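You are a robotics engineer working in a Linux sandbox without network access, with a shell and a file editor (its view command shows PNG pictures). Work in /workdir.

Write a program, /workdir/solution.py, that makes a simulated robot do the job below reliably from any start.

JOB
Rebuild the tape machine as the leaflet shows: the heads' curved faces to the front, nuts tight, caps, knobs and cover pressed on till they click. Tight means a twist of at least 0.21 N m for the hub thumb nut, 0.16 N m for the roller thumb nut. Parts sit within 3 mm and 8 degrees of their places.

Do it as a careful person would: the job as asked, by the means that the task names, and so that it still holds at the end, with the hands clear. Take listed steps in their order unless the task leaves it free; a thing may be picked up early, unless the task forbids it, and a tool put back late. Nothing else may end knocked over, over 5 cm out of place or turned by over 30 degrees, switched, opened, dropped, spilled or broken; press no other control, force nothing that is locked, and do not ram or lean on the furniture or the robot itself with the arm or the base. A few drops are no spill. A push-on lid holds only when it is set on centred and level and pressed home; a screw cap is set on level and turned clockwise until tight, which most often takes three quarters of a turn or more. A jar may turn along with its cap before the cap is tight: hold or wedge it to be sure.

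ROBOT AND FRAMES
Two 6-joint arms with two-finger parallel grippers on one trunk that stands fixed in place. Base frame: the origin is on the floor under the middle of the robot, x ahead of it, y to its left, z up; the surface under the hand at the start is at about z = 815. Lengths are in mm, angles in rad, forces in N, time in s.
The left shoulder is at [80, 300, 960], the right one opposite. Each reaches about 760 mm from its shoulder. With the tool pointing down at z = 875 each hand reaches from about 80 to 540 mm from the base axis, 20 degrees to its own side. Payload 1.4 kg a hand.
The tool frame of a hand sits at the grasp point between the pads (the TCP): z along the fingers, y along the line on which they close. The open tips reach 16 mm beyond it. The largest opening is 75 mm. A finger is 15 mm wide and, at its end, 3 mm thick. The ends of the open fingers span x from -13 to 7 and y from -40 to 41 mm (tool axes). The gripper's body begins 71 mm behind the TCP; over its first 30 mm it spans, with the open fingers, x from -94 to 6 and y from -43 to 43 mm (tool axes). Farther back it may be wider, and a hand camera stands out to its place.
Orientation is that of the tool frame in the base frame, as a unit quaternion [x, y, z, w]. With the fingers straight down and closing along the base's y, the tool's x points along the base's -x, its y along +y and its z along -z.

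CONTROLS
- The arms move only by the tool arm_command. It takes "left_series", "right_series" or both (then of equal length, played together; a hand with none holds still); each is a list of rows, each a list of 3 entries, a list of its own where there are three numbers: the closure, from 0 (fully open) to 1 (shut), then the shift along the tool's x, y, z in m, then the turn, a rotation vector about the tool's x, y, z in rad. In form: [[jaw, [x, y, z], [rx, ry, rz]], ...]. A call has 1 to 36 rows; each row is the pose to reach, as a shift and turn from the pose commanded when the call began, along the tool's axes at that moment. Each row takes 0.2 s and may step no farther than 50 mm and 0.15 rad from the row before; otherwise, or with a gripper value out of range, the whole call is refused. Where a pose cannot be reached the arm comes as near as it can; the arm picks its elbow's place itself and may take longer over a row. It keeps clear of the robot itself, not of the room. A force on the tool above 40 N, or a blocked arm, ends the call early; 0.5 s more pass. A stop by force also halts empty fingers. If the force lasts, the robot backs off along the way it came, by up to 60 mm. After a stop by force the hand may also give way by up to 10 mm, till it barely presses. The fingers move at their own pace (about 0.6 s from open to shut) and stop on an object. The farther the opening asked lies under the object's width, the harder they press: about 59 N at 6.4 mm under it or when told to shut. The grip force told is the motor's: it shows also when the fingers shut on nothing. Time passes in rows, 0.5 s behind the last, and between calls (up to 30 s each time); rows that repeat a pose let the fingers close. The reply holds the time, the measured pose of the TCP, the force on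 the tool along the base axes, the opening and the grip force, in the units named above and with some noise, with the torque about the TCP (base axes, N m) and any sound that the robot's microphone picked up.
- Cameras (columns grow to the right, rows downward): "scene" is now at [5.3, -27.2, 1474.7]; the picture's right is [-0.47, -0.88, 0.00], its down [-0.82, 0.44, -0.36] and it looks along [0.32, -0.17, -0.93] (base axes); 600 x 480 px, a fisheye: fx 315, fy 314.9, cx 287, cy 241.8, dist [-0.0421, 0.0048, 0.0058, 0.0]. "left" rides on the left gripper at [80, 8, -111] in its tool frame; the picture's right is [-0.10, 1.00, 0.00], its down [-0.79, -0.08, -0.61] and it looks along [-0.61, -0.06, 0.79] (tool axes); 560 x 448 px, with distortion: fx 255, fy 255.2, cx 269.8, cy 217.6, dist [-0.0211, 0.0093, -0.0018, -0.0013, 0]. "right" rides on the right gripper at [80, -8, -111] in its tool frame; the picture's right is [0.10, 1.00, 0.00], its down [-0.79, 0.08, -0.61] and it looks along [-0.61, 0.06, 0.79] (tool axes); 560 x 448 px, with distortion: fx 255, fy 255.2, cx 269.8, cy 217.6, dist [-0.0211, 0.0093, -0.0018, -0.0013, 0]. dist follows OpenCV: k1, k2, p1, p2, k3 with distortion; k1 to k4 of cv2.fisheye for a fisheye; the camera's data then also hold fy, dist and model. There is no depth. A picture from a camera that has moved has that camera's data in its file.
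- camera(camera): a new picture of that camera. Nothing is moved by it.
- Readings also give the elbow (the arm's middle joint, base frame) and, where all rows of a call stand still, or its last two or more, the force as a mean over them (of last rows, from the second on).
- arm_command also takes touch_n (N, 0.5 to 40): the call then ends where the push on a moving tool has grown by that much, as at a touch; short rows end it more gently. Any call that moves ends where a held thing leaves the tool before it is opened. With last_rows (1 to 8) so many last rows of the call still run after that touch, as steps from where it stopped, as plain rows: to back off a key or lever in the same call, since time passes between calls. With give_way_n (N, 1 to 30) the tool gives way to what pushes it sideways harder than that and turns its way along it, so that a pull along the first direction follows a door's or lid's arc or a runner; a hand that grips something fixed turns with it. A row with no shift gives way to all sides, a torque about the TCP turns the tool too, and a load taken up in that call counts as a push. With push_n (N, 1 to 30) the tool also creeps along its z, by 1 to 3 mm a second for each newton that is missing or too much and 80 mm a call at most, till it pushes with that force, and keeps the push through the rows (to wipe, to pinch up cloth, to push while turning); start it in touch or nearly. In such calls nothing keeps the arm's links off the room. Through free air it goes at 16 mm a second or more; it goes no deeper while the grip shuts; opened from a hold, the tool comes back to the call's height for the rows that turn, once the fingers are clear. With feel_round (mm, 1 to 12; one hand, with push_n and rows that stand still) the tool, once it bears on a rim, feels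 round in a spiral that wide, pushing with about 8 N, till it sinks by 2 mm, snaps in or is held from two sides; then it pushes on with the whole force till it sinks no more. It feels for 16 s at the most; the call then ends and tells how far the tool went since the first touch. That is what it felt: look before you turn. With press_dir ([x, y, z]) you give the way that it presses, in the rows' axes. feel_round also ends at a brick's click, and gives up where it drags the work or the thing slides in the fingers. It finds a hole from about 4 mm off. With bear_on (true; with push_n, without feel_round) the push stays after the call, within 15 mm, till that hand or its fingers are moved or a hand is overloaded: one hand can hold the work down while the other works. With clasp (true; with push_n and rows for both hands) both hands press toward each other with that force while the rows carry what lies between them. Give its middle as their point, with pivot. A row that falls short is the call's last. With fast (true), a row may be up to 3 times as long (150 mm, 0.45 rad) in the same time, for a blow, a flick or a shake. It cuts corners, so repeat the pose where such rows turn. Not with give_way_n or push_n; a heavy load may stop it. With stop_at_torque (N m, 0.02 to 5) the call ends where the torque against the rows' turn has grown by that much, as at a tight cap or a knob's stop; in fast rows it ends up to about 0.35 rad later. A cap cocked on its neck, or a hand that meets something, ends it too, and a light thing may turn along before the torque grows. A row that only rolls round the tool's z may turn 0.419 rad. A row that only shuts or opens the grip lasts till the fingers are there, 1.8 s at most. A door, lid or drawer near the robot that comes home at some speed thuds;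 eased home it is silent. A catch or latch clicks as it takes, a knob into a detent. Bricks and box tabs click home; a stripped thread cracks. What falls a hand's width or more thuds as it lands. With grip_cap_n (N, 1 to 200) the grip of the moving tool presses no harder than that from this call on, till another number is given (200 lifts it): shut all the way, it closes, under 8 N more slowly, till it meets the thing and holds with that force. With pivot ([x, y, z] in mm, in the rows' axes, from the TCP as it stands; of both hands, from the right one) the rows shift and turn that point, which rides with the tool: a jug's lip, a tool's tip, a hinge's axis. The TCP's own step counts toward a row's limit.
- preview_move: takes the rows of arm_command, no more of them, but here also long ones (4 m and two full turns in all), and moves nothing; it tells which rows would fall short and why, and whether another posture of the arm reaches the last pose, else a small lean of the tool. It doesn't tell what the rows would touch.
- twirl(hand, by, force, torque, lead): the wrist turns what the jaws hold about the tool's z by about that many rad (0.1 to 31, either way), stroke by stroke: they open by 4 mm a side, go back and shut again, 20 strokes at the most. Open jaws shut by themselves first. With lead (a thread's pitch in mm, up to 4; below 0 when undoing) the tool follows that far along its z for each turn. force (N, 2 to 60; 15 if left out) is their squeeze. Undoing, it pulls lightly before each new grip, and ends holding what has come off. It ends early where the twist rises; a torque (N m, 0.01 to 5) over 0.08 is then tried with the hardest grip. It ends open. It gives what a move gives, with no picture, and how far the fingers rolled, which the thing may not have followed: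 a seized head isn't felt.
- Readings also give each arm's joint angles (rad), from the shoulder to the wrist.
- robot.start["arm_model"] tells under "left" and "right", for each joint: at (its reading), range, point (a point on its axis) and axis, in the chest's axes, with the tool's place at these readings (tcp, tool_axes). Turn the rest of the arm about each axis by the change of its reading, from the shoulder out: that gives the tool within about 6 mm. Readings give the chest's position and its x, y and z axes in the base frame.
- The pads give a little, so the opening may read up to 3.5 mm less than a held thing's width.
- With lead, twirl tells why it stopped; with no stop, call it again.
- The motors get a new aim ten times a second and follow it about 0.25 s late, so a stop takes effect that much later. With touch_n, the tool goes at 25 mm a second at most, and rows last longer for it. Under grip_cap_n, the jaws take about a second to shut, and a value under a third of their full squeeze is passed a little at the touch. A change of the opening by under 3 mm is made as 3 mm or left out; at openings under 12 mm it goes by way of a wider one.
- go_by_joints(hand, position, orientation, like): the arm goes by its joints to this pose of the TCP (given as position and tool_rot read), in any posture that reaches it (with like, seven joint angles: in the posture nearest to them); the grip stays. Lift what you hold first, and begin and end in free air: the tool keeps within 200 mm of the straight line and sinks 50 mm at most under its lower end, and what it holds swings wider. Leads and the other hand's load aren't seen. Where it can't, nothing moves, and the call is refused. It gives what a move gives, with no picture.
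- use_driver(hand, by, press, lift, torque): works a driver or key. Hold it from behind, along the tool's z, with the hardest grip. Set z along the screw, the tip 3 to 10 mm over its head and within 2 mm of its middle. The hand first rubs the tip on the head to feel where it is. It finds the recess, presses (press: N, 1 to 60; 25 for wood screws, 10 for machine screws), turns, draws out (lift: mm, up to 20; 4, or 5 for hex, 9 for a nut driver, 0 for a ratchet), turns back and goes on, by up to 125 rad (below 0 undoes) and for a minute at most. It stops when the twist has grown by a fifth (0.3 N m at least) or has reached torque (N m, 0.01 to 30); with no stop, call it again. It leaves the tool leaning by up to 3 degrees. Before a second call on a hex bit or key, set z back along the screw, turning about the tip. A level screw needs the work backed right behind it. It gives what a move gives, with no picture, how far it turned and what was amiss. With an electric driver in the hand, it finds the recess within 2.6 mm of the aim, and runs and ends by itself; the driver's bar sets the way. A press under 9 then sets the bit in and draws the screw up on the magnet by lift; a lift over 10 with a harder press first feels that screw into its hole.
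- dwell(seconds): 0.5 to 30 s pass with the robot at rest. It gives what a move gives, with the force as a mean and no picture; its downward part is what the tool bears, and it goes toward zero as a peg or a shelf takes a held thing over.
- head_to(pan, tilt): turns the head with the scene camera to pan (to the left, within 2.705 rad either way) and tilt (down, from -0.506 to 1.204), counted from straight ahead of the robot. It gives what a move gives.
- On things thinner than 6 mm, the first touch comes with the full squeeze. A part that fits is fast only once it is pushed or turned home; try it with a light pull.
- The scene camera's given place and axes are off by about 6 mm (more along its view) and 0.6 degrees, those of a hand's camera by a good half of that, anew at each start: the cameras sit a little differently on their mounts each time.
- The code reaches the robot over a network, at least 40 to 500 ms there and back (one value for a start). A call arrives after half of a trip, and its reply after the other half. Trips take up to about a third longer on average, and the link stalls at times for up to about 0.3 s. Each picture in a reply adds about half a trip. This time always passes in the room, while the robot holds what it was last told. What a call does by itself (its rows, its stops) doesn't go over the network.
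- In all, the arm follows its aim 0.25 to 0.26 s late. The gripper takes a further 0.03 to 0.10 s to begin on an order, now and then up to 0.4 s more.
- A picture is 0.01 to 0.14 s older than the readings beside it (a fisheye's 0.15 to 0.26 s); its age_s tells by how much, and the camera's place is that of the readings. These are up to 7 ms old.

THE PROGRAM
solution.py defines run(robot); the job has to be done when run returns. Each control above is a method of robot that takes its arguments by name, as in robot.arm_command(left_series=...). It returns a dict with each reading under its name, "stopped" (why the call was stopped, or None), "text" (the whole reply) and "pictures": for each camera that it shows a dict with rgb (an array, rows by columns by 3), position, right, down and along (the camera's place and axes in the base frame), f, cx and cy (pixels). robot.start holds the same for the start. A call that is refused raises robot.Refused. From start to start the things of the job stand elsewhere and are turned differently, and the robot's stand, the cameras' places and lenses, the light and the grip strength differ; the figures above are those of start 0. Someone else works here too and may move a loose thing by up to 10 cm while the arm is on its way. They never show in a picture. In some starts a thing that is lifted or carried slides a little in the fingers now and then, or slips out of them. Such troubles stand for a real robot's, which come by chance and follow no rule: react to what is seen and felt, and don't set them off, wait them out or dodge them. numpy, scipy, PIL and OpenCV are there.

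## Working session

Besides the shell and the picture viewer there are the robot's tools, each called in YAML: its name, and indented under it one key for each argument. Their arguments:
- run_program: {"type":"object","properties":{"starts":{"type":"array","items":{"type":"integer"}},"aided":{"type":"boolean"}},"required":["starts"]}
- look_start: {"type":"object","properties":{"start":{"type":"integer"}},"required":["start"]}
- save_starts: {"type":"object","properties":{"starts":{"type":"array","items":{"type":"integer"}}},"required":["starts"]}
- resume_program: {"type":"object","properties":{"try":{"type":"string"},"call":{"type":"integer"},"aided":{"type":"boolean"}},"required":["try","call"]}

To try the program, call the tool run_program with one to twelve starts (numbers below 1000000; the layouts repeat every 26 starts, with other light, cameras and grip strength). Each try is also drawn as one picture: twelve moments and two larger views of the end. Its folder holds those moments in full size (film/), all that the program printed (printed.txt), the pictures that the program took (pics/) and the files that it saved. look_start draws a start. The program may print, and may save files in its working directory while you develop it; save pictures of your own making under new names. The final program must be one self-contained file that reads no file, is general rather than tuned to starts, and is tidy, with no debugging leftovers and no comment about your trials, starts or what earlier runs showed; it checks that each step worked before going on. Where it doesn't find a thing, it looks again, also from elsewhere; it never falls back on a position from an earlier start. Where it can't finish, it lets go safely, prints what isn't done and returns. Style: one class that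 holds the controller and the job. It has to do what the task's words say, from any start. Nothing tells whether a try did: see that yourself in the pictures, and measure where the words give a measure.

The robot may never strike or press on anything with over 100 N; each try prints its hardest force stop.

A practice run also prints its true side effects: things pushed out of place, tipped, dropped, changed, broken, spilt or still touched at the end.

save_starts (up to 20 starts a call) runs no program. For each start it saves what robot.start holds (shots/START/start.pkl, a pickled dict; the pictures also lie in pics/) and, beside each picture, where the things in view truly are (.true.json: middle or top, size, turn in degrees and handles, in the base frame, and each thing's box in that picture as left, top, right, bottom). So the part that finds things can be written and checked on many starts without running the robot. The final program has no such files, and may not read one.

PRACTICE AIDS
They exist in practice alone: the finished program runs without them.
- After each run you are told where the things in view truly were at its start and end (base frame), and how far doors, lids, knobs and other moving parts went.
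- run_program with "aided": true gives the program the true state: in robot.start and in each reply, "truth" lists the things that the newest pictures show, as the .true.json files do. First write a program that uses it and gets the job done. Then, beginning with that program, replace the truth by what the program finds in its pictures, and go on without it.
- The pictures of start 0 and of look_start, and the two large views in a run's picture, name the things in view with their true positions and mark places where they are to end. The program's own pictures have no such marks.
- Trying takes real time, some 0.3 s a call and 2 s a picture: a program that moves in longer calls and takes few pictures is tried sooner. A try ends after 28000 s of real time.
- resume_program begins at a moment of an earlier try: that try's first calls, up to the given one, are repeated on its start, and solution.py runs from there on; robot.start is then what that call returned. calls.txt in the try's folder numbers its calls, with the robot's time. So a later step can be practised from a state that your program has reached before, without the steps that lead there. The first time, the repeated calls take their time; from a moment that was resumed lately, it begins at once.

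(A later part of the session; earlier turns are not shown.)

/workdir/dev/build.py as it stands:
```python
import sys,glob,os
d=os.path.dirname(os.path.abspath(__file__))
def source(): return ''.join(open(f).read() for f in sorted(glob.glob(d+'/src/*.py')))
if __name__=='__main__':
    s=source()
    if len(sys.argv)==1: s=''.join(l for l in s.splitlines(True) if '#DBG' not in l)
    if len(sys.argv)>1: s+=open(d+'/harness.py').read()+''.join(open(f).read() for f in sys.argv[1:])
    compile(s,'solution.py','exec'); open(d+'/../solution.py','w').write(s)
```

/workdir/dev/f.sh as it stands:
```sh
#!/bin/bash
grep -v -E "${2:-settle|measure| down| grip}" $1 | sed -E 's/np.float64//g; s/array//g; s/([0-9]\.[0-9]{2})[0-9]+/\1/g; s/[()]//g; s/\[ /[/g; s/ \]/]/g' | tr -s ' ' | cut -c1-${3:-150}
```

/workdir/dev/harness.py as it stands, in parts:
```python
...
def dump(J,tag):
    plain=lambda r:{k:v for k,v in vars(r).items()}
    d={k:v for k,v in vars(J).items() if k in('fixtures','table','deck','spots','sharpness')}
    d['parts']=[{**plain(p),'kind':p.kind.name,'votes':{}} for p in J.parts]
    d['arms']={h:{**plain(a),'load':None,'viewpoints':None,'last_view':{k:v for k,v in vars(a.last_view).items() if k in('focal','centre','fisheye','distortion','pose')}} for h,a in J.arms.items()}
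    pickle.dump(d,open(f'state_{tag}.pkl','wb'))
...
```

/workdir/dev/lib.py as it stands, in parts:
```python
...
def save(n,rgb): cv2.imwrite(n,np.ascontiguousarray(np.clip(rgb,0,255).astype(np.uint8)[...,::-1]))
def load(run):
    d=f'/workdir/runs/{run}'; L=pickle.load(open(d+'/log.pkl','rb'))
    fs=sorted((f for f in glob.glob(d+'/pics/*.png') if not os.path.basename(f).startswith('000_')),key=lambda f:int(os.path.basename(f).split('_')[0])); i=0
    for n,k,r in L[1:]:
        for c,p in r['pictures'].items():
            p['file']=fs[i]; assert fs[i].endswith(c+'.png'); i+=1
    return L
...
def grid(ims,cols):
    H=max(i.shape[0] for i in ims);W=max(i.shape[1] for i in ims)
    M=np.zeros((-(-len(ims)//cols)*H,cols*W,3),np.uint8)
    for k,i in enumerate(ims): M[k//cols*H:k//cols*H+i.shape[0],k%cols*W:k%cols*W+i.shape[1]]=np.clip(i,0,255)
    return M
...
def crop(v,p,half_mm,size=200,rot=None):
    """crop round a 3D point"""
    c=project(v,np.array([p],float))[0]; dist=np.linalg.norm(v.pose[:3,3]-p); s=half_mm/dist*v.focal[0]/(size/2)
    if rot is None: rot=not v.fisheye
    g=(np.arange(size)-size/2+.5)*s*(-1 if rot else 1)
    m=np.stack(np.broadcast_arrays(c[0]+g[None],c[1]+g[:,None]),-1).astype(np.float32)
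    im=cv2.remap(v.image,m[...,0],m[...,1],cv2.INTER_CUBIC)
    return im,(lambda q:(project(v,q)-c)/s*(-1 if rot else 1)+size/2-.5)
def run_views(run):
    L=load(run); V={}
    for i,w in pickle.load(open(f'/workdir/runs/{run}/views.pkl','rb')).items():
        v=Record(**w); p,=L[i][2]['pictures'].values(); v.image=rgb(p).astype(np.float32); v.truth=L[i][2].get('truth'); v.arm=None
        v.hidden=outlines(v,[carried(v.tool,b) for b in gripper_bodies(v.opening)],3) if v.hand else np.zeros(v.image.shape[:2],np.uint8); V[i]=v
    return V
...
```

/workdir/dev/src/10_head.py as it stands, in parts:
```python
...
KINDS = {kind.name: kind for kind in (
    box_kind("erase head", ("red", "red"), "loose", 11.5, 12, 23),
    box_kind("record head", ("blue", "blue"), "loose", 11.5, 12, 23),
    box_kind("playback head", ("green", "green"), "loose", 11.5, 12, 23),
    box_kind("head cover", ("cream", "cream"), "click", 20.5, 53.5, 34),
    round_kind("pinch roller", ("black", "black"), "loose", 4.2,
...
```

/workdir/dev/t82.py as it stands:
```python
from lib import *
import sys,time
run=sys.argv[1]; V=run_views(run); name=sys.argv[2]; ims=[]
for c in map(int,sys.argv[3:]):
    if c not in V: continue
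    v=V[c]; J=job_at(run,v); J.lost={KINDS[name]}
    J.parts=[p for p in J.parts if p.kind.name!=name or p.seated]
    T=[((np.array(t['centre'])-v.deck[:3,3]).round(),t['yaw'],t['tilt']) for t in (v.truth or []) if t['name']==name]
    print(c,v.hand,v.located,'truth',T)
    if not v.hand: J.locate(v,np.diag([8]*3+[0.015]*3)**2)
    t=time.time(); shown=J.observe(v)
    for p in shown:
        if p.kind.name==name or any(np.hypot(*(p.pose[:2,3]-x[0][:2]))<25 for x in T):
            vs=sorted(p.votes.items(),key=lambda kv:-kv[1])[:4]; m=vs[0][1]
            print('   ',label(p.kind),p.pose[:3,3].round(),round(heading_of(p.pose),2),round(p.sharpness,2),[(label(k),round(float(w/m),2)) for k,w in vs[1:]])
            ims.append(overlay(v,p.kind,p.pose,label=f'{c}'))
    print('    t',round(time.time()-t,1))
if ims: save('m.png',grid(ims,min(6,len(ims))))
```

run_program:
  starts: [0,3,4,7,8,12,13,14,15,16,20,22]
  aided: true

```text
start 0: the program ran to its end; ended at 1057 s after 381 calls; force stops 0; side effects: none; picture: runs/029_start0/film.png
truly, at the start (base frame, mm): reel table middle [605.0, 68.0, 747.0], turned -28.0 degrees; hub adaptor middle [612.0, -172.0, 753.0], turned 7.0 degrees; guide roller middle [621.0, 226.0, 750.0], turned 146.0 degrees; reel table middle [520.0, -666.0, 747.0], turned 110.0 degrees; guide roller middle [508.0, -557.0, 750.0], turned 87.0 degrees; erase head middle [471.0, 115.0, 751.0], turned -110.0 degrees; record head middle [407.0, 95.0, 751.0], turned -17.0 degrees; playback head middle [255.0, -28.0, 751.0], turned 125.0 degrees; capstan sleeve middle [319.0, 255.0, 752.0], turned 105.0 degrees; hub thumb nut middle [418.0, 0.0, 748.0], turned -101.0 degrees; roller cap middle [520.0, 131.0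, 747.0], turned -78.0 degrees; level knob middle [468.0, 68.0, 750.0], turned -52.0 degrees; hub thumb nut middle [460.0, -453.0, 748.0], turned -87.0 degrees; roller cap middle [409.0, -516.0, 747.0], turned -104.0 degrees; level knob middle [307.0, -665.0, 750.0], turned -102.0 degrees; head cover middle [284.0, -527.0, 757.0], turned -61.0 degrees
truly, at the end (base frame, mm): reel table middle [605.0, 68.0, 747.0], turned -28.0 degrees; hub adaptor middle [612.0, -172.0, 753.0], turned 7.0 degrees; guide roller middle [621.0, 226.0, 750.0], turned 146.0 degrees; erase head middle [305.0, 53.0, 751.0], turned 166.0 degrees; record head middle [326.0, -54.0, 828.0], turned -30.0 degrees; playback head middle [255.0, -28.0, 751.0], turned 125.0 degrees; capstan sleeve middle [319.0, 255.0, 752.0], turned 105.0 degrees; hub thumb nut middle [339.0, -125.0, 823.0], turned -177.0 degrees; roller cap middle [520.0, 131.0, 747.0], turned -78.0 degrees; level knob middle [303.0, 112.0, 750.0], turned -126.0 degrees; head cover middle [284.0, -527.0, 757.0], turned -61.0 degrees; roller thumb nut middle [323.0, -199.0, 823.0], turned -115.0 degrees; tape machine deck rewind key middle [299.0, -273.0, 785.0], slid to -0.0 (shut 0.0, open 2.0); tape machine deck stop key middle [299.0, -305.0, 785.0], slid to -0.0 (shut 0.0, open 2.0); tape machine deck play key middle [299.0, -337.0, 785.0], slid to -0.0 (shut 0.0, open 2.0); tape machine deck record key middle [299.0, -369.0, 785.0], slid to -0.0 (shut 0.0, open 2.0)
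truly, parts that move: tape machine deck rewind key slides from 0 (shut) to 2 (open) mm: -0 at the start, -0 to -0 on the way, -0 at the end; tape machine deck stop key slides from 0 (shut) to 2 (open) mm: -0 at the start, -0 to -0 on the way, -0 at the end; tape machine deck play key slides from 0 (shut) to 2 (open) mm: -0 at the start, -0 to -0 on the way, -0 at the end; tape machine deck record key slides from 0 (shut) to 2 (open) mm: -0 at the start, -0 to -0 on the way, -0 at the end

start 3: the program ran to its end; ended at 1403 s after 475 calls; force stops 0; side effects: none; picture: runs/029_start3/film.png
truly, at the start (base frame, mm): reel table middle [501.0, 514.0, 747.0], turned 3.0 degrees; hub adaptor middle [662.0, 263.0, 753.0], turned 119.0 degrees; guide roller middle [618.0, 490.0, 750.0], turned -142.0 degrees; reel table middle [703.0, -210.0, 747.0], turned -161.0 degrees; hub adaptor middle [455.0, -236.0, 753.0], turned -22.0 degrees; guide roller middle [381.0, -121.0, 750.0], turned 100.0 degrees; erase head middle [358.0, 209.0, 751.0], turned -57.0 degrees; record head middle [378.0, 150.0, 751.0], turned 162.0 degrees; playback head middle [420.0, 251.0, 751.0], turned -92.0 degrees; pinch roller middle [378.0, -17.0, 750.0], turned 10.0 degrees; hub thumb nut middle [497.0, 326.0, 748.0], turned -59.0 degrees; roller cap middle [553.0, 303.0, 747.0], turned 7.0 degrees; level knob middle [457.0, 391.0, 750.0], turned -93.0 degrees; hub thumb nut middle [629.0, -269.0, 748.0], turned -65.0 degrees; roller cap middle [619.0, -451.0, 747.0], turned -90.0 degrees; level knob middle [563.0, -277.0, 750.0], turned -76.0 degrees
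truly, at the end (base frame, mm): reel table middle [485.0, 462.0, 747.0], turned -119.0 degrees; guide roller middle [618.0, 490.0, 750.0], turned -142.0 degrees; reel table middle [703.0, -210.0, 747.0], turned -161.0 degrees; hub adaptor middle [455.0, -236.0, 753.0], turned -22.0 degrees; guide roller middle [381.0, -121.0, 750.0], turned 100.0 degrees; erase head middle [442.0, -351.0, 751.0], turned 180.0 degrees; record head middle [378.0, 150.0, 751.0], turned 162.0 degrees; playback head middle [401.0, 442.0, 752.0], turned 148.0 degrees; pinch roller middle [424.0, 15.0, 825.0], turned 21.0 degrees; level knob middle [457.0, 391.0, 750.0], turned -93.0 degrees; hub thumb nut middle [629.0, -269.0, 748.0], turned -65.0 degrees; level knob middle [563.0, -277.0, 750.0], turned -76.0 degrees; head cover middle [373.0, -310.0, 757.0], turned -92.0 degrees; roller thumb nut middle [503.0, -278.0, 748.0], turned 108.0 degrees; leaflet middle [866.0, 52.0, 873.0], turned -86.0 degrees

start 4: the program ran to its end; ended at 1701 s after 541 calls; force stops 0; side effects: tm cover is still touched; picture: runs/029_start4/film.png
truly, at the start (base frame, mm): hub adaptor middle [618.0, 500.0, 753.0], turned 119.0 degrees; guide roller middle [314.0, 125.0, 750.0], turned -7.0 degrees; reel table middle [583.0, -178.0, 747.0], turned -176.0 degrees; hub adaptor middle [509.0, -289.0, 753.0], turned 66.0 degrees; guide roller middle [300.0, -32.0, 750.0], turned 100.0 degrees; erase head middle [435.0, 377.0, 751.0], turned -74.0 degrees; record head middle [309.0, 350.0, 751.0], turned -115.0 degrees; playback head middle [413.0, 324.0, 751.0], turned -112.0 degrees; capstan sleeve middle [597.0, 340.0, 752.0], turned 1.0 degrees; pinch roller middle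 [638.0, -286.0, 750.0], turned -150.0 degrees; hub thumb nut middle [535.0, 347.0, 748.0], turned 39.0 degrees; roller cap middle [355.0, 400.0, 747.0], turned -22.0 degrees; level knob middle [375.0, 444.0, 750.0], turned -69.0 degrees; hub thumb nut middle [385.0, -145.0, 748.0], turned -121.0 degrees; roller cap middle [390.0, -347.0, 747.0], turned 151.0 degrees; level knob middle [439.0, -378.0, 750.0], turned -80.0 degrees
truly, at the end (base frame, mm): reel table middle [722.0, 329.0, 747.0], turned -82.0 degrees; hub adaptor middle [618.0, 500.0, 753.0], turned 119.0 degrees; guide roller middle [314.0, 125.0, 750.0], turned -7.0 degrees; reel table middle [583.0, -178.0, 747.0], turned -176.0 degrees; hub adaptor middle [509.0, -289.0, 753.0], turned 66.0 degrees; guide roller middle [300.0, -32.0, 750.0], turned 100.0 degrees; erase head middle [435.0, 377.0, 751.0], turned -74.0 degrees; record head middle [356.0, 512.0, 752.0], turned -102.0 degrees; playback head middle [413.0, 324.0, 751.0], turned -112.0 degrees; capstan sleeve middle [597.0, 340.0, 752.0], turned 1.0 degrees; pinch roller middle [486.0, -81.0, 833.0], turned -166.0 degrees; hub thumb nut middle [535.0, 347.0, 748.0], turned 39.0 degrees; roller cap middle [355.0, 400.0, 747.0], turned -22.0 degrees; level knob middle [375.0, 444.0, 750.0], turned -69.0 degrees; hub thumb nut middle [385.0, -145.0, 748.0], turned -121.0 degrees; roller cap middle [390.0, -347.0, 747.0], turned 151.0 degrees

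start 7: the program ran to its end; ended at 1337 s after 548 calls; force stops 2, the hardest at 45 N; side effects: none; picture: runs/029_start7/film.png
truly, at the start (base frame, mm): reel table middle [413.0, 434.0, 747.0], turned -91.0 degrees; hub adaptor middle [345.0, 336.0, 753.0], turned 177.0 degrees; guide roller middle [532.0, 297.0, 750.0], turned -1.0 degrees; reel table middle [668.0, -305.0, 747.0], turned -50.0 degrees; hub adaptor middle [672.0, -218.0, 753.0], turned 98.0 degrees; guide roller middle [326.0, -65.0, 750.0], turned 94.0 degrees; erase head middle [435.0, 286.0, 751.0], turned -165.0 degrees; record head middle [379.0, 274.0, 751.0], turned -56.0 degrees; playback head middle [302.0, 107.0, 751.0], turned -121.0 degrees; capstan sleeve middle [554.0, 449.0, 752.0], turned -89.0 degrees; pinch roller middle [475.0, -543.0, 750.0], turned -11.0 degrees; hub thumb nut middle [568.0, 246.0, 748.0], turned -162.0 degrees; roller cap middle [616.0, 352.0, 747.0], turned -83.0 degrees; level knob middle [503.0, 250.0, 750.0], turned -67.0 degrees; hub thumb nut middle [419.0, -255.0, 748.0], turned -68.0 degrees; roller cap middle [342.0, -489.0, 747.0], turned -128.0 degrees
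truly, at the end (base frame, mm): reel table middle [413.0, 434.0, 747.0], turned -91.0 degrees; hub adaptor middle [426.0, 71.0, 828.0], turned -171.0 degrees; guide roller middle [532.0, 298.0, 750.0], turned -2.0 degrees; reel table middle [668.0, -305.0, 747.0], turned -50.0 degrees; hub adaptor middle [672.0, -218.0, 753.0], turned 98.0 degrees; guide roller middle [326.0, -65.0, 750.0], turned 94.0 degrees; erase head middle [384.0, 133.0, 826.0], turned 15.0 degrees; record head middle [378.0, -47.0, 826.0], turned -120.0 degrees; playback head middle [374.0, -99.0, 826.0], turned -60.0 degrees; capstan sleeve middle [504.0, 130.0, 827.0], turned 157.0 degrees; pinch roller middle [476.0, -544.0, 750.0], turned -8.0 degrees; hub thumb nut middle [568.0, 246.0, 748.0], turned -162.0 degrees; level knob middle [503.0, 250.0, 750.0], turned -67.0 degrees; hub thumb nut middle [419.0, -255.0, 748.0], turned -68.0 degrees; roller cap middle [375.0, 2.0, 822.0], turned 33.0 degrees; level knob middle [413.0, -352.0, 750.0], turned -100.0 degrees

start 8: the program ran to its end; ended at 1312 s after 525 calls; force stops 0; side effects: none; picture: runs/029_start8/film.png
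truly, at the start (base frame, mm): reel table middle [309.0, 92.0, 747.0], turned 175.0 degrees; hub adaptor middle [591.0, 278.0, 753.0], turned 30.0 degrees; guide roller middle [681.0, 339.0, 750.0], turned -161.0 degrees; reel table middle [637.0, -298.0, 747.0], turned 12.0 degrees; hub adaptor middle [567.0, -398.0, 753.0], turned -90.0 degrees; guide roller middle [319.0, -51.0, 750.0], turned -74.0 degrees; erase head middle [421.0, 329.0, 751.0], turned 130.0 degrees; record head middle [330.0, 306.0, 751.0], turned -109.0 degrees; playback head middle [403.0, 270.0, 751.0], turned -115.0 degrees; capstan sleeve middle [598.0, 346.0, 752.0], turned -44.0 degrees; pinch roller middle [345.0, -393.0, 750.0], turned -45.0 degrees; hub thumb nut middle [488.0, 338.0, 748.0], turned -112.0 degrees; roller cap middle [596.0, 442.0, 747.0], turned -66.0 degrees; level knob middle [345.0, 409.0, 750.0], turned 150.0 degrees; hub thumb nut middle [473.0, -202.0, 748.0], turned -65.0 degrees; roller cap middle [452.0, -313.0, 747.0], turned 160.0 degrees
truly, at the end (base frame, mm): reel table middle [309.0, 92.0, 747.0], turned 175.0 degrees; hub adaptor middle [591.0, 278.0, 753.0], turned 30.0 degrees; guide roller middle [681.0, 339.0, 750.0], turned -161.0 degrees; reel table middle [637.0, -298.0, 747.0], turned 12.0 degrees; hub adaptor middle [564.0, -132.0, 836.0], turned 176.0 degrees; guide roller middle [319.0, -51.0, 750.0], turned -74.0 degrees; erase head middle [355.0, 302.0, 752.0], turned -162.0 degrees; record head middle [374.0, 53.0, 826.0], turned -30.0 degrees; playback head middle [394.0, 193.0, 826.0], turned -106.0 degrees; capstan sleeve middle [375.0, 11.0, 827.0], turned -68.0 degrees; pinch roller middle [345.0, -393.0, 750.0], turned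 -45.0 degrees; hub thumb nut middle [476.0, 121.0, 823.0], turned -125.0 degrees; level knob middle [345.0, 409.0, 750.0], turned 149.0 degrees; hub thumb nut middle [473.0, -202.0, 748.0], turned -65.0 degrees; level knob middle [538.0, -310.0, 750.0], turned -73.0 degrees; head cover middle [484.0, -127.0, 834.0], turned -74.0 degrees

start 12: the program ran to its end; ended at 1408 s after 464 calls; force stops 0; side effects: none; picture: runs/029_start12/film.png
truly, at the start (base frame, mm): reel table middle [493.0, 375.0, 747.0], turned 57.0 degrees; hub adaptor middle [649.0, 175.0, 753.0], turned -111.0 degrees; guide roller middle [629.0, -32.0, 750.0], turned -158.0 degrees; reel table middle [621.0, -342.0, 747.0], turned 124.0 degrees; hub adaptor middle [280.0, -529.0, 753.0], turned -133.0 degrees; guide roller middle [638.0, -131.0, 750.0], turned 64.0 degrees; erase head middle [355.0, 247.0, 751.0], turned -8.0 degrees; record head middle [294.0, 196.0, 751.0], turned -146.0 degrees; playback head middle [391.0, 181.0, 751.0], turned -129.0 degrees; capstan sleeve middle [497.0, 175.0, 752.0], turned -121.0 degrees; pinch roller middle [263.0, -261.0, 750.0], turned 117.0 degrees; hub thumb nut middle [566.0, 143.0, 748.0], turned -102.0 degrees; roller cap middle [355.0, 334.0, 747.0], turned -33.0 degrees; level knob middle [488.0, 256.0, 750.0], turned -88.0 degrees; hub thumb nut middle [529.0, -336.0, 748.0], turned -5.0 degrees; roller cap middle [385.0, -479.0, 747.0], turned -136.0 degrees
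truly, at the end (base frame, mm): reel table middle [493.0, 375.0, 747.0], turned 57.0 degrees; hub adaptor middle [302.0, 304.0, 761.0], turned -31.0 degrees; guide roller middle [629.0, -32.0, 750.0], turned -158.0 degrees; reel table middle [621.0, -342.0, 747.0], turned 124.0 degrees; hub adaptor middle [280.0, -529.0, 753.0], turned -133.0 degrees; guide roller middle [484.0, -233.0, 829.0], turned 1.0 degrees; erase head middle [355.0, 247.0, 751.0], turned -8.0 degrees; record head middle [294.0, 196.0, 751.0], turned -146.0 degrees; playback head middle [375.0, 22.0, 826.0], turned -135.0 degrees; pinch roller middle [263.0, -261.0, 750.0], turned 117.0 degrees; hub thumb nut middle [566.0, 143.0, 748.0], turned -102.0 degrees; roller cap middle [355.0, 334.0, 747.0], turned -33.0 degrees; level knob middle [488.0, 256.0, 750.0], turned -88.0 degrees; hub thumb nut middle [433.0, -227.0, 823.0], turned 119.0 degrees; roller cap middle [479.0, -408.0, 747.0], turned 180.0 degrees; level knob middle [428.0, -360.0, 750.0], turned -75.0 degrees

start 13: the program ran to its end; ended at 1054 s after 426 calls; force stops 0; side effects: none; picture: runs/029_start13/film.png
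truly, at the start (base frame, mm): reel table middle [724.0, 388.0, 747.0], turned 163.0 degrees; hub adaptor middle [271.0, 533.0, 753.0], turned -53.0 degrees; guide roller middle [249.0, 211.0, 750.0], turned 110.0 degrees; reel table middle [628.0, -258.0, 747.0], turned -72.0 degrees; hub adaptor middle [495.0, -254.0, 753.0], turned 9.0 degrees; guide roller middle [574.0, -186.0, 750.0], turned 71.0 degrees; erase head middle [249.0, 331.0, 751.0], turned -104.0 degrees; record head middle [356.0, 445.0, 751.0], turned -127.0 degrees; playback head middle [326.0, 362.0, 751.0], turned -143.0 degrees; capstan sleeve middle [270.0, 422.0, 752.0], turned 77.0 degrees; pinch roller middle [282.0, 50.0, 750.0], turned -105.0 degrees; hub thumb nut middle [433.0, 404.0, 748.0], turned -109.0 degrees; roller cap middle [480.0, 531.0, 747.0], turned -82.0 degrees; level knob middle [429.0, 497.0, 750.0], turned -100.0 degrees; hub thumb nut middle [480.0, -181.0, 748.0], turned -77.0 degrees; roller cap middle [364.0, -220.0, 747.0], turned -31.0 degrees
truly, at the end (base frame, mm): reel table middle [724.0, 388.0, 747.0], turned 163.0 degrees; hub adaptor middle [271.0, 533.0, 753.0], turned -53.0 degrees; guide roller middle [249.0, 211.0, 750.0], turned 110.0 degrees; reel table middle [628.0, -258.0, 747.0], turned -72.0 degrees; hub adaptor middle [495.0, -254.0, 753.0], turned 9.0 degrees; guide roller middle [574.0, -186.0, 750.0], turned 71.0 degrees; erase head middle [324.0, 74.0, 826.0], turned 135.0 degrees; record head middle [323.0, 293.0, 826.0], turned 90.0 degrees; playback head middle [386.0, 522.0, 752.0], turned 78.0 degrees; capstan sleeve middle [270.0, 422.0, 752.0], turned 77.0 degrees; pinch roller middle [282.0, 50.0, 750.0], turned -105.0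 degrees; hub thumb nut middle [343.0, 398.0, 748.0], turned 87.0 degrees; roller cap middle [434.0, 274.0, 822.0], turned 14.0 degrees; level knob middle [403.0, 402.0, 750.0], turned -39.0 degrees; hub thumb nut middle [480.0, -181.0, 748.0], turned -77.0 degrees; roller cap middle [364.0, -220.0, 747.0], turned -31.0 degrees

start 14: the program ran to its end; ended at 1086 s after 430 calls; force stops 2, the hardest at 40 N; side effects: none; picture: runs/029_start14/film.png
truly, at the start (base frame, mm): reel table middle [701.0, 257.0, 747.0], turned 85.0 degrees; hub adaptor middle [401.0, 534.0, 753.0], turned -30.0 degrees; guide roller middle [382.0, 372.0, 750.0], turned 127.0 degrees; reel table middle [650.0, -159.0, 747.0], turned -112.0 degrees; hub adaptor middle [476.0, -487.0, 753.0], turned 9.0 degrees; guide roller middle [598.0, -334.0, 750.0], turned -125.0 degrees; erase head middle [457.0, 385.0, 751.0], turned -72.0 degrees; record head middle [302.0, 265.0, 751.0], turned -78.0 degrees; playback head middle [435.0, 300.0, 751.0], turned -73.0 degrees; capstan sleeve middle [391.0, 300.0, 752.0], turned 21.0 degrees; pinch roller middle [313.0, -4.0, 750.0], turned -124.0 degrees; roller cap middle [610.0, 449.0, 747.0], turned -121.0 degrees; level knob middle [423.0, 463.0, 750.0], turned -55.0 degrees; hub thumb nut middle [538.0, -240.0, 748.0], turned -110.0 degrees; roller cap middle [465.0, -229.0, 747.0], turned -37.0 degrees; level knob middle [316.0, -317.0, 750.0], turned -12.0 degrees
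truly, at the end (base frame, mm): reel table middle [453.0, 341.0, 747.0], turned 173.0 degrees; guide roller middle [382.0, 372.0, 750.0], turned 127.0 degrees; reel table middle [650.0, -159.0, 747.0], turned -112.0 degrees; hub adaptor middle [476.0, -487.0, 753.0], turned 9.0 degrees; guide roller middle [598.0, -334.0, 750.0], turned -125.0 degrees; erase head middle [473.0, -107.0, 827.0], turned -50.0 degrees; playback head middle [373.0, 192.0, 826.0], turned 30.0 degrees; capstan sleeve middle [391.0, 300.0, 752.0], turned 21.0 degrees; pinch roller middle [371.0, 23.0, 825.0], turned 59.0 degrees; hub thumb nut middle [524.0, 307.0, 748.0], turned 69.0 degrees; roller cap middle [610.0, 449.0, 747.0], turned -121.0 degrees; level knob middle [355.0, 280.0, 750.0], turned 31.0 degrees; hub thumb nut middle [538.0, -240.0, 748.0], turned -110.0 degrees; roller cap middle [465.0, -229.0, 747.0], turned -37.0 degrees; level knob middle [316.0, -317.0, 750.0], turned -12.0 degrees; head cover middle [393.0, -281.0, 757.0], turned -101.0 degrees

start 15: the program ran to its end; ended at 1338 s after 475 calls; force stops 1, the hardest at 40 N; side effects: none; picture: runs/029_start15/film.png
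truly, at the start (base frame, mm): reel table middle [597.0, 113.0, 747.0], turned -162.0 degrees; hub adaptor middle [362.0, 515.0, 753.0], turned -156.0 degrees; guide roller middle [297.0, 415.0, 750.0], turned -66.0 degrees; reel table middle [614.0, -218.0, 747.0], turned 154.0 degrees; hub adaptor middle [473.0, -475.0, 753.0], turned -14.0 degrees; guide roller middle [516.0, -273.0, 750.0], turned 100.0 degrees; erase head middle [359.0, 345.0, 751.0], turned 26.0 degrees; record head middle [294.0, 296.0, 751.0], turned -57.0 degrees; playback head middle [261.0, 152.0, 751.0], turned -169.0 degrees; pinch roller middle [280.0, -68.0, 750.0], turned -24.0 degrees; hub thumb nut middle [524.0, 299.0, 748.0], turned -116.0 degrees; roller cap middle [505.0, 364.0, 747.0], turned -62.0 degrees; level knob middle [470.0, 284.0, 750.0], turned 88.0 degrees; hub thumb nut middle [418.0, -222.0, 748.0], turned -124.0 degrees; roller cap middle [349.0, -419.0, 747.0], turned -61.0 degrees; level knob middle [260.0, -362.0, 750.0], turned -64.0 degrees
truly, at the end (base frame, mm):

start 16: the program ran to its end; ended at 1094 s after 447 calls; force stops 0; side effects: none; picture: runs/029_start16/film.png
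truly, at the start (base frame, mm): reel table middle [727.0, 194.0, 747.0], turned 107.0 degrees; hub adaptor middle [644.0, 387.0, 753.0], turned -50.0 degrees; guide roller middle [544.0, 228.0, 750.0], turned 36.0 degrees; reel table middle [665.0, -542.0, 747.0], turned 11.0 degrees; hub adaptor middle [381.0, -253.0, 753.0], turned -173.0 degrees; guide roller middle [345.0, -406.0, 750.0], turned -53.0 degrees; erase head middle [407.0, 195.0, 751.0], turned -59.0 degrees; record head middle [377.0, 120.0, 751.0], turned -61.0 degrees; playback head middle [464.0, 125.0, 751.0], turned -48.0 degrees; capstan sleeve middle [489.0, 356.0, 752.0], turned -12.0 degrees; pinch roller middle [389.0, -547.0, 750.0], turned 160.0 degrees; hub thumb nut middle [584.0, 164.0, 748.0], turned -91.0 degrees; roller cap middle [430.0, 289.0, 747.0], turned -66.0 degrees; level knob middle [410.0, 243.0, 750.0], turned 4.0 degrees; roller cap middle [570.0, -455.0, 747.0], turned -81.0 degrees; level knob middle [462.0, -563.0, 750.0], turned -69.0 degrees
truly, at the end (base frame, mm): reel table middle [727.0, 194.0, 747.0], turned 107.0 degrees; hub adaptor middle [638.0, 384.0, 753.0], turned -49.0 degrees; guide roller middle [544.0, 228.0, 750.0], turned 36.0 degrees; reel table middle [665.0, -542.0, 747.0], turned 11.0 degrees; hub adaptor middle [381.0, -253.0, 753.0], turned -173.0 degrees; erase head middle [483.0, -21.0, 826.0], turned -59.0 degrees; record head middle [531.0, -432.0, 751.0], turned -26.0 degrees; playback head middle [427.0, 43.0, 826.0], turned 122.0 degrees; capstan sleeve middle [403.0, 151.0, 752.0], turned -128.0 degrees; pinch roller middle [389.0, -547.0, 750.0], turned 160.0 degrees; hub thumb nut middle [584.0, 164.0, 748.0], turned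 -91.0 degrees; roller cap middle [430.0, 289.0, 747.0], turned -66.0 degrees; level knob middle [410.0, 243.0, 750.0], turned 4.0 degrees; roller cap middle [570.0, -455.0, 747.0], turned -81.0 degrees; head cover middle [416.0, -391.0, 757.0], turned -108.0 degrees; roller thumb nut middle [424.0, -99.0, 823.0], turned -135.0 degrees

start 20: the program ran to its end; ended at 570 s after 215 calls; force stops 0; side effects: none; picture: runs/029_start20/film.png
truly, at the start (base frame, mm): reel table middle [449.0, 352.0, 747.0], turned -121.0 degrees; hub adaptor middle [250.0, 394.0, 753.0], turned -87.0 degrees; reel table middle [572.0, -385.0, 747.0], turned 176.0 degrees; hub adaptor middle [219.0, -436.0, 753.0], turned 94.0 degrees; guide roller middle [557.0, -206.0, 750.0], turned -67.0 degrees; erase head middle [263.0, 292.0, 751.0], turned -111.0 degrees; record head middle [294.0, 188.0, 751.0], turned -116.0 degrees; playback head middle [232.0, 210.0, 751.0], turned -169.0 degrees; capstan sleeve middle [388.0, 457.0, 752.0], turned -116.0 degrees; pinch roller middle [396.0, -506.0, 750.0], turned 152.0 degrees; hub thumb nut middle [313.0, 273.0, 748.0], turned -102.0 degrees; roller cap middle [373.0, 390.0, 747.0], turned -84.0 degrees; level knob middle [410.0, 283.0, 750.0], turned 15.0 degrees; hub thumb nut middle [495.0, -275.0, 748.0], turned -128.0 degrees; roller cap middle [496.0, -437.0, 747.0], turned -88.0 degrees; level knob middle [403.0, -298.0, 750.0], turned -93.0 degrees
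truly, at the end (base frame, mm):

start 22: the program ran to its end; ended at 1169 s after 493 calls; force stops 0; side effects: none; picture: runs/029_start22/film.png
truly, at the start (base frame, mm): reel table middle [546.0, 498.0, 747.0], turned -174.0 degrees; hub adaptor middle [643.0, 337.0, 753.0], turned -148.0 degrees; guide roller middle [272.0, 483.0, 750.0], turned 43.0 degrees; reel table middle [646.0, -220.0, 747.0], turned -82.0 degrees; hub adaptor middle [509.0, -206.0, 753.0], turned -82.0 degrees; guide roller middle [376.0, -382.0, 750.0], turned -112.0 degrees; erase head middle [370.0, 384.0, 751.0], turned 72.0 degrees; record head middle [286.0, 310.0, 751.0], turned -67.0 degrees; playback head middle [337.0, 315.0, 751.0], turned -99.0 degrees; capstan sleeve middle [246.0, 244.0, 752.0], turned 95.0 degrees; pinch roller middle [608.0, -74.0, 750.0], turned 30.0 degrees; hub thumb nut middle [564.0, 303.0, 748.0], turned -99.0 degrees; roller cap middle [430.0, 504.0, 747.0], turned -125.0 degrees; level knob middle [336.0, 450.0, 750.0], turned -123.0 degrees; hub thumb nut middle [450.0, -183.0, 748.0], turned -89.0 degrees; roller cap middle [304.0, -248.0, 747.0], turned -119.0 degrees
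truly, at the end (base frame, mm):
```

```bash
cd /workdir/dev; cp -r src src_029; for n in 0 3 4 7 8 12 13 14 15 16 20 22; do echo "--- $n"; grep -E "RESULT|SETUP|no pick|Error|TIME" ../runs/029_start$n/out.txt | cut -c6-170 | sed 's/np.float64//g'; done
```

```text
--- 0
RESULT erase head 1 0 False 358 [((-119, 281, -64), 166.0, 0)]
RESULT record head 1 2 True 117 [((-98, 174, 13), -30.0, 7)]
pick
RESULT hub thumb nut 1 None True 56 [((-61, 105, 16), 105.0, 90)]
RESULT level knob 2 None True 120 [((-121, 340, -65), -126.0, 0), ((-117, -437, -65), -102.0, 0)]
pick
pick
UP TROUBLE no spot
--- 3
RESULT erase head 2 None True 41 [((-82, -373, -64), 180.0, 180)]
RESULT playback head 1 1 True 40 [((-123, 420, -63), 148.0, 90)]
RESULT roller thumb nut 1 None True 116 None
RESULT reel table 2 None True 186 [((-39, 440, -68), -119.0, 0), ((179, -232, -68), -161.0, 0)]
UP TROUBLE no erase head was found
pick
RESULT pinch roller 1 None True 136 [((-100, -7, 10), 21.0, 180)]
--- 4
RESULT record head 1 3 True 78 [((-118, 440, -63), -102.0, 90)]
UP
--- 7
RESULT playback head 1 2 True 149 [((-100, -71, 11), -60.0, 0)]
RESULT roller cap 1 None True 108 [((142, 380, -68), -83.0, 0), ((-99, 30, 7), 33.0, 0)]
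UP TROUBLE no spot
RESULT erase head 1 2 True 310 [((-90, 161, 11), 15.0, 0)]
UP TROUBLE there is no room to turn the record head
RESULT capstan sleeve 1 None True 102 [((30, 158, 12), 157.0, 0)]
RESULT roller thumb nut 2 None True 114 None
RESULT head cover 2 None True 35 None
--- 8
RESULT capstan sleeve 1 None True 93 [((-99, -11, 12), -68.0, 0)]
pick
RESULT head cover 2 None True 40 None
RESULT record head 1 1 True 181 [((-100, 31, 11), -30.0, 180)]
RESULT playback head 1 3 True 121 [((-80, 171, 11), -106.0, 0)]
RESULT hub adaptor 1 None False 264 [((117, 256, -62), 30.0, 0), ((90, -154, 21), 176.0, 103)]
RESULT hub thumb nut 2 None True 104 [((2, 99, 8), -125.0, 0), ((-1, -224, -67), -65.0, 0)]
RESULT erase head 1 3 True 45 [((-119, 280, -63), -162.0, 90)]
--- 12
RESULT hub adaptor 1 None False 385 [((-122, 382, -54), -31.0, 103), ((-144, -451, -62), -133.0, 0)]
RESULT hub thumb nut 2 None True 40 [((142, 221, -67), -102.0, 0), ((9, -149, 8), 119.0, 180)]
pick
RESULT playback head 1 0 True 141 [((-49, 100, 11), -135.0, 0)]
RESULT guide roller 1 None True 376 [((205, 46, -65), -158.0, 0), ((60, -155, 14), 1.0, 90)]
RESULT roller cap 2 None True 36 [((-69, 412, -68), -33.0, 0), ((55, -330, -68), 180.0, 180)]
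--- 13
RESULT roller cap 2 None True 37 [((10, 152, 7), 14.0, 180), ((-60, -342, -68), -31.0, 0)]
RESULT erase head 1 0 True 44 [((-127, -436, -63), -14.0, 90)]
RESULT record head 1 2 True 110 [((-101, 171, 11), 90.0, 0)]
RESULT playback head 2 None True 43 [((91, 151, 11), 17.0, 180)]
RESULT hub thumb nut 1 None True 92 [((-77, 282, -67), 89.0, 0), ((56, -303, -67), -77.0, 0)]
RESULT level knob 2 None True 122 [((-21, 280, -65), -39.0, 0)]
RESULT erase head 2 None True 151 [((-100, -48, 11), 135.0, 0)]
RESULT playback head 1 1 True 45 [((-38, 400, -63), 78.0, 90)]
--- 14
RESULT level knob 2 None True 122 [((-119, 258, -65), 31.0, 0)]
UP TROUBLE stopped in row 4 (left hand): the force on the tool passed its limit at 40 N (the readings are from after the stop); the commanded pose is now the measure
RESULT playback head 1 1 True 120 [((-101, 170, 11), 30.0, 180)]
RESULT roller thumb nut 1 None True 41 None
RESULT reel table 2 None True 124 [((-21, 319, -68), 173.0, 0), ((176, -181, -68), -112.0, 0)]
RESULT erase head 1 1 True 40 [((-1, -129, 12), -50.0, 90)]
RESULT record head 1 3 True 58 [((-121, 416, -63), -106.0, 90)]
RESULT pinch roller 1 None True 120 [((-103, 1, 10), 59.0, 0)]
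--- 15
RESULT erase head 1 1 True 212 [((-100, -72, 11), 46.0, 180)]
pick
UP TROUBLE stopped in row 2 (left hand): the force on the tool passed its limit at 40 N (the readings are from after the stop); the commanded pose is now the measure
RESULT level knob 1 None True 100 [((22, 299, -65), 107.0, 0)]
RESULT head cover 1 None False 232 None
RESULT record head 1 0 True 274 [((-39, 101, 11), -165.0, 180)]
pick
RESULT roller cap 1 None True 94 [((81, 342, -68), -62.0, 0), ((96, -149, 10), -179.0, 90)]
--- 16
RESULT record head 1 0 True 271 [((-88, -151, 11), 89.0, 180)]
RESULT playback head 1 2 True 149 [((-97, 171, 11), 122.0, 0)]
pick
UP TROUBLE there is no room to turn the hub adaptor
UP TROUBLE there is no room to turn the erase head
RESULT record head 2 None True 44 [((1, -302, -64), -33.0, 0)]
RESULT capstan sleeve 1 None True 100 [((-121, 279, -63), -128.0, 0)]
RESULT roller thumb nut 2 None True 112 None
--- 20
pick
RESULT capstan sleeve 1 None True 110 [((-102, 14, 12), -82.0, 0)]
pick
RESULT head cover 2 None True 33 None
pick
pick
RESULT hub adaptor 1 None True 110 [((-117, 424, -54), 22.0, 103), ((-155, -408, -62), 94.0, 0)]
RESULT hub thumb nut 2 None True 39 None
--- 22
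RESULT playback head 1 3 True 43 [((-65, 434, -63), 92.0, 90)]
RESULT hub adaptor 1 None True 165 [((-48, 99, 13), -15.0, 0), ((85, -278, -62), -82.0, 0)]
RESULT hub thumb nut 2 None True 107 [((140, 231, -67), -99.0, 0), ((-91, -141, 8), -76.0, 0)]
RESULT erase head 1 3 True 34 [((-118, 319, -63), 107.0, 90)]
RESULT playback head 1 0 True 135 [((-101, -10, 11), -135.0, 0)]
RESULT guide roller 1 None True 139 [((-152, 411, -65), 43.0, 0), ((-119, -259, -65), -104.0, 180)]
RESULT roller cap 2 None True 31 None
RESULT erase head 1 0 True 144 None
```

```bash
cd /workdir/dev; export OMP_NUM_THREADS=1; cat > t84.py <<'E'
"""labelled close views of toppled parts from run 029 -> fallen.pkl"""
from lib import *
import re
D=[]
for n in (0,3,4,7,8,12,13,14,15,16,20,22):
    run=f'029_start{n}'; V=run_views(run); L=load(run); name=None; td=None
    for line in open(f'../runs/{run}/out.txt'):
        if line.startswith('#### CASE'): name=re.match(r'#### CASE (\D+) ',line).group(1)
        if 'LEFT' in line:
            nums=[float(x) for x in re.findall(r'-?\d+\.?\d*',line)]; spot,up,head,call=np.array(nums[:3]),np.array(nums[3:6]),nums[6],int(nums[7])
            first=None; vs=[]
            for c in sorted(V):
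                if c<call: continue
                v=V[c]
                if v.load: break
                T=[t for t in v.truth or [] if t['name']==name]
                for t in T:
                    p=np.array(t['centre'])-v.deck[:3,3]
                    if np.linalg.norm((p-spot)[:2])<60 and first is None: first=(p,t['yaw'],t['tilt'])
                if v.hand: vs.append(c)
                if len(vs)>=6: break
            D.append(dict(run=run,name=name,spot=spot,up=up,head=head,call=call,truth=first,views=vs))
pickle.dump(D,open('fallen.pkl','wb'))
for i,d in enumerate(D): print(i,d['run'][9:],d['name'],d['spot'],d['up'],d['head'],d['truth'] and (d['truth'][0].round(),*d['truth'][1:]),d['views'])
E
python3 t84.py | tr -s ' '
```

```text
0 0 erase head [-60. 100. 0.] [-1. 0. 0.] -2.88 (array([-56., 98., 11.]), 105.0, 90) [51, 53, 55, 57, 60, 63]
1 0 record head [-80. 440. -75.] [1. 0. 0.] 0.79 (array([-74., 432., -64.]), 135.0, 90) [168, 170, 173, 176]
2 0 hub thumb nut [-60. 100. 0.] [-0. 1. 0.] -2.88 (array([-56., 100., 16.]), 105.0, 90) [225, 230, 232, 235, 238]
3 0 level knob [-120. 400. -75.] [-0. 0. -1.] 0.26 None [263, 265, 267, 270]
4 3 erase head [ -80. -380. -75.] [-0. 0. -1.] -1.57 (array([ -87., -372., -64.]), 180.0, 180) [58, 60, 63, 66, 69, 73]
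5 3 playback head [-120. 420. -75.] [ 0. -1. 0.] 1.83 (array([-128., 421., -63.]), 148.0, 90) [99, 101, 104, 107, 125, 127]
6 3 roller thumb nut [ 10. -150. 0.] [-1. -1. 0.] -1.57 None [125, 127, 129, 131, 134]
7 3 reel table [-20. 400. -75.] [-0. -0. -1.] 1.83 (array([-26., 400., -68.]), -54.0, 180) [191, 193, 205, 208, 210, 212]
8 3 pinch roller [ 40. 440. -75.] [-1. 0. 0.] -1.57 (array([ 35., 441., -57.]), 0.0, 90) [438, 440, 442, 444, 448]
9 4 record head [-120. 440. -75.] [-0. 1. 0.] 2.09 (array([-113., 433., -63.]), -102.0, 90) [59, 71, 73, 76, 80, 98]
10 4 pinch roller [ 10. -150. 0.] [-1. 0. 0.] -1.31 (array([ 17., -160., 18.]), -166.0, 90) [98, 100, 102, 104, 107, 109]
11 7 playback head [ 10. -150. 0.] [ 1. -0. 0.] -1.57 (array([ 9., -146., 11.]), 0.0, 90) [58, 60, 62, 64, 66, 68]
12 7 roller cap [ -80. -420. -75.] [-1. 1. 0.] 1.05 (array([-102., -402., -65.]), 170.0, 90) [124, 126, 128, 131]
13 7 erase head [ 10. 150. 0.] [ 1. -0. 0.] 1.31 (array([ 15., 155., 11.]), 166.0, 90) [254, 256, 258, 260, 263]
14 7 capstan sleeve [ 80. 440. -75.] [-1. -0. 0.] -1.57 (array([115., 441., -68.]), -1.0, 90) [401, 403, 405, 407, 410]
15 7 roller thumb nut [ 0. -130. 0.] [-0. 0. -1.] -1.31 None [467, 469, 471, 474]
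16 7 head cover [-100. -440. -75.] [ 0. 0. -1.] 1.05 None [546, 548]
17 8 capstan sleeve [-80. 360. -75.] [-1. -0. 0.] 1.57 (array([-84., 361., -68.]), 2.0, 90) [51, 53, 55, 58]
18 8 head cover [ 10. -150. 0.] [ 0. -0. -1.] -1.31 None [163, 165, 168, 170, 173]
19 8 record head [ 40. 400. -75.] [-0. -1. 0.] 1.83 (array([ 36., 401., -63.]), 147.0, 90) [199, 212, 215, 218, 220, 222]
20 8 playback head [-120. 320. -75.] [-1. 0. 0.] 1.31 (array([-128., 325., -64.]), -4.0, 90) [276, 278, 280, 282, 284, 287]
21 8 hub adaptor [ 90. -150. 0.] [-1. 0. 0.] -1.57 (array([ 86., -152., 21.]), 176.0, 103) [336, 338, 340, 342, 344, 347]
22 8 hub thumb nut [-80. 360. -75.] [-0. -0. -1.] 1.57 None [449, 451, 453, 456]
23 8 erase head [-120. 280. -75.] [-0. 1. 0.] 1.05 (array([-123., 282., -63.]), -162.0, 90) [519, 521, 523, 525]
24 12 hub adaptor [-120. 380. -75.] [-1. 0. 0.] 1.05 (array([-124., 380., -54.]), -31.0, 103) [50, 52, 64, 66, 69, 72]
25 12 hub thumb nut [ 10. -150. 0.] [-0. -0. -1.] -1.31 (array([ 7., -151., 8.]), 119.0, 180) [194, 196, 198, 202, 204, 206]
26 12 playback head [ 0. 300. -75.] [-1. 0. 0.] 1.31 (array([ -2., 293., -64.]), -15.0, 90) [264, 266, 268, 270, 272, 275]
27 12 guide roller [ 90. -150. 0.] [-0. -1. 0.] -1.57 (array([ 58., -157., 14.]), 1.0, 90) [324, 336, 338, 342, 344, 346]
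28 12 roller cap [ 60. -340. -75.] [-0. 0. -1.] -1.83 (array([ 53., -332., -68.]), 180.0, 180) [462, 464]
29 13 roller cap [ 10. 150. 0.] [-0. -0. -1.] 1.57 (array([ 14., 148., 7.]), 14.0, 180) [60, 62, 66, 70, 88, 90]
30 13 erase head [-120. -440. -75.] [-0. -1. 0.] -1.05 (array([-123., -440., -63.]), -14.0, 90) [88, 90, 92, 95, 98]
31 13 record head [-60. 420. -75.] [ 1. -0. 0.] 2.09 (array([-57., 422., -64.]), -150.0, 90) [123, 125, 127, 130]
32 13 playback head [ 90. 150. 0.] [-0. -0. -1.] 1.83 (array([ 95., 147., 11.]), 17.0, 180) [187, 190, 192, 196, 213, 215]
33 13 hub thumb nut [-60. 420. -75.] [-1. -0. 0.] 2.36 (array([-52., 420., -59.]), 46.0, 90) [213, 215, 217, 220]
34 13 level knob [-120. 340. -75.] [-0. -0. -1.] -0.52 None [276, 278, 280, 284]
35 13 erase head [ 10. -150. 0.] [-0. -0. -1.] -1.05 (array([ 14., -158., 12.]), -102.0, 90) [354, 356, 358, 361, 364]
36 13 playback head [-40. 400. -75.] [ 0. -1. 0.] 2.09 (array([-34., 396., -63.]), 78.0, 90) [421, 423, 426]
37 14 level knob [-60. 440. -75.] [-0. -0. -1.] -0.79 (array([-48., 432., -65.]), 161.0, 180) [58, 60, 62, 66]
38 14 playback head [ 10. 150. 0.] [ 0. -1. 0.] 1.31 (array([ 11., 151., 12.]), 116.0, 90) [167, 169, 171, 175]
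39 14 roller thumb nut [-120. -400. -75.] [-0. -1. 0.] -1.31 None [237, 239, 241, 244, 247]
40 14 reel table [-40. 420. -75.] [-0. 0. -1.] -1.05 None [273, 275, 277, 280]
41 14 erase head [ 0. -130. 0.] [-0. -1. 0.] -1.31 (array([ -1., -130., 12.]), -50.0, 90) [338, 340, 344, 347, 365, 367]
42 14 record head [-120. 420. -75.] [-0. 1. 0.] 2.09 (array([-121., 415., -63.]), -106.0, 90) [365, 367, 369, 371, 373, 375]
43 14 pinch roller [ 60. 360. -75.] [-1. 1. 0.] 1.83 (array([ 66., 363., -57.]), 13.0, 90) [396, 399, 401, 404]
44 15 erase head [140. 440. -75.] [ 1. -0. 0.] 2.09 (array([137., 433., -64.]), -149.0, 90) [61, 64, 66, 70]
45 15 level knob [ 0. 300. -75.] [-1. 0. 0.] 1.57 (array([ -3., 302., -63.]), 180.0, 90) [191, 193, 195, 198]
46 15 head cover [ 10. -150. 0.] [0. 1. 0.] -1.31 None [247, 249, 251, 254, 257, 260]
47 15 record head [ 20. 380. -75.] [-1. -0. 0.] 1.57 (array([ 15., 385., -64.]), 0.0, 90) [334, 336, 348, 350, 352, 354]
48 15 roller cap [ 90. -150. 0.] [-1. 0. 0.] -1.57 (array([ 90., -147., 10.]), -179.0, 90) [443, 445, 448, 450, 452, 456]
49 16 record head [ 0. -130. 0.] [-1. -0. 0.] -1.57 (array([ 4., -133., 11.]), 171.0, 90) [51, 53, 56, 58, 60, 62]
50 16 playback head [-40. 380. -75.] [ 1. -0. 0.] -1.83 (array([-42., 355., -64.]), -9.0, 90) [175, 177, 179, 182]
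51 16 record head [ 0. -300. -75.] [-0. 0. -1.] -2.09 (array([ 1., -309., -64.]), -33.0, 0) [304, 306, 309, 312, 330, 333]
52 16 capstan sleeve [-60. 300. -75.] [-1. -0. 0.] 1.31 (array([-66., 293., -68.]), -39.0, 90) [330, 333, 335, 337, 340]
53 16 roller thumb nut [ 0. -380. -75.] [-0. -0. -1.] 1.57 None [406, 408, 410, 413]
54 20 capstan sleeve [-60. 380. -75.] [-1. -0. 0.] 1.31 (array([-43., 383., -68.]), -26.0, 90) [50, 52, 54, 56, 59]
55 20 head cover [-120. -300. -75.] [ 0. 0. -1.] -1.05 None [124, 126, 130, 133, 135, 138]
56 20 hub adaptor [-120. 420. -75.] [-0. -1. 0.] 1.31 (array([-112., 422., -54.]), 22.0, 103) [155, 157, 159, 162, 164, 166]
57 20 hub thumb nut [ -60. -420. -75.] [-0. -0. -1.] -1.57 None [203, 215]
58 22 playback head [-60. 440. -75.] [-0. 1. 0.] -0.79 (array([-66., 429., -63.]), 92.0, 90) [61, 63, 65, 67, 70, 88]
59 22 hub adaptor [ 10. 150. 0.] [-1. 0. 0.] 1.57 (array([ 2., 147., 22.]), 30.0, 103) [88, 90, 92, 94, 96, 108]
60 22 hub thumb nut [-100. -420. -75.] [-0. -0. -1.] 0.52 None [177, 179, 181, 184]
61 22 erase head [-120. 320. -75.] [-0. 1. 0.] -0.52 (array([-119., 314., -63.]), 107.0, 90) [248, 250, 252, 255, 273, 276]
62 22 playback head [ 10. 150. 0.] [-1. 0. 0.] 1.57 (array([ 10., 149., 11.]), -91.0, 90) [273, 276, 278, 280, 282, 284]
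63 22 guide roller [-100. -380. -75.] [-1. -0. 0.] -1.05 (array([-104., -380., -61.]), -150.0, 90) [338, 340, 342, 345]
64 22 roller cap [-60. 280. -75.] [-0. -0. -1.] 1.31 None [416, 418, 420, 423]
65 22 erase head [ 10. 150. 0.] [-1. -0. 0.] 1.31 (array([ 13., 145., 11.]), -104.0, 90) [449, 451, 454, 456, 458, 460]
```

```bash
cd /workdir/dev; export OMP_NUM_THREADS=1; cat > t85.py <<'E'
from lib import *
import sys
D=pickle.load(open('fallen.pkl','rb')); ims=[]; cache={}
for i in map(int,sys.argv[2:]):
    d=D[i]
    if d['run'] not in cache: cache={d['run']:run_views(d['run'])}
    V=cache[d['run']]; p=d['truth'][0] if d['truth'] else d['spot']+(0,0,10); n=int(sys.argv[1])
    for c in (d['views']+[None]*4)[:n]:
        if c is None: ims.append(np.zeros((160,160,3))); continue
        v=V[c]; near=[F[:3,3] for nm,F,s in V[min([k for k in V if k>c]+[max(V)])].parts if np.linalg.norm(F[:3,3]-p)<35]
        im,f=crop(v,(near[0]+(0,0,10)) if near else p,max(22,KINDS[d['name']].radius+8),160); im=np.ascontiguousarray(np.clip(im*1.25,0,255).astype(np.uint8)); cv2.putText(im,f"{i} {d['up'].astype(int)}".replace('  ',' '),(2,11),0,.36,(255,255,0),1); ims.append(im)
save('m.png',grid(ims,9))
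E
python3 t85.py 3 0 1 4 5 9 11 13 19 20 23 26 30 31 32 36 38 41 42 44 47 49
```

```text
(no output)
```

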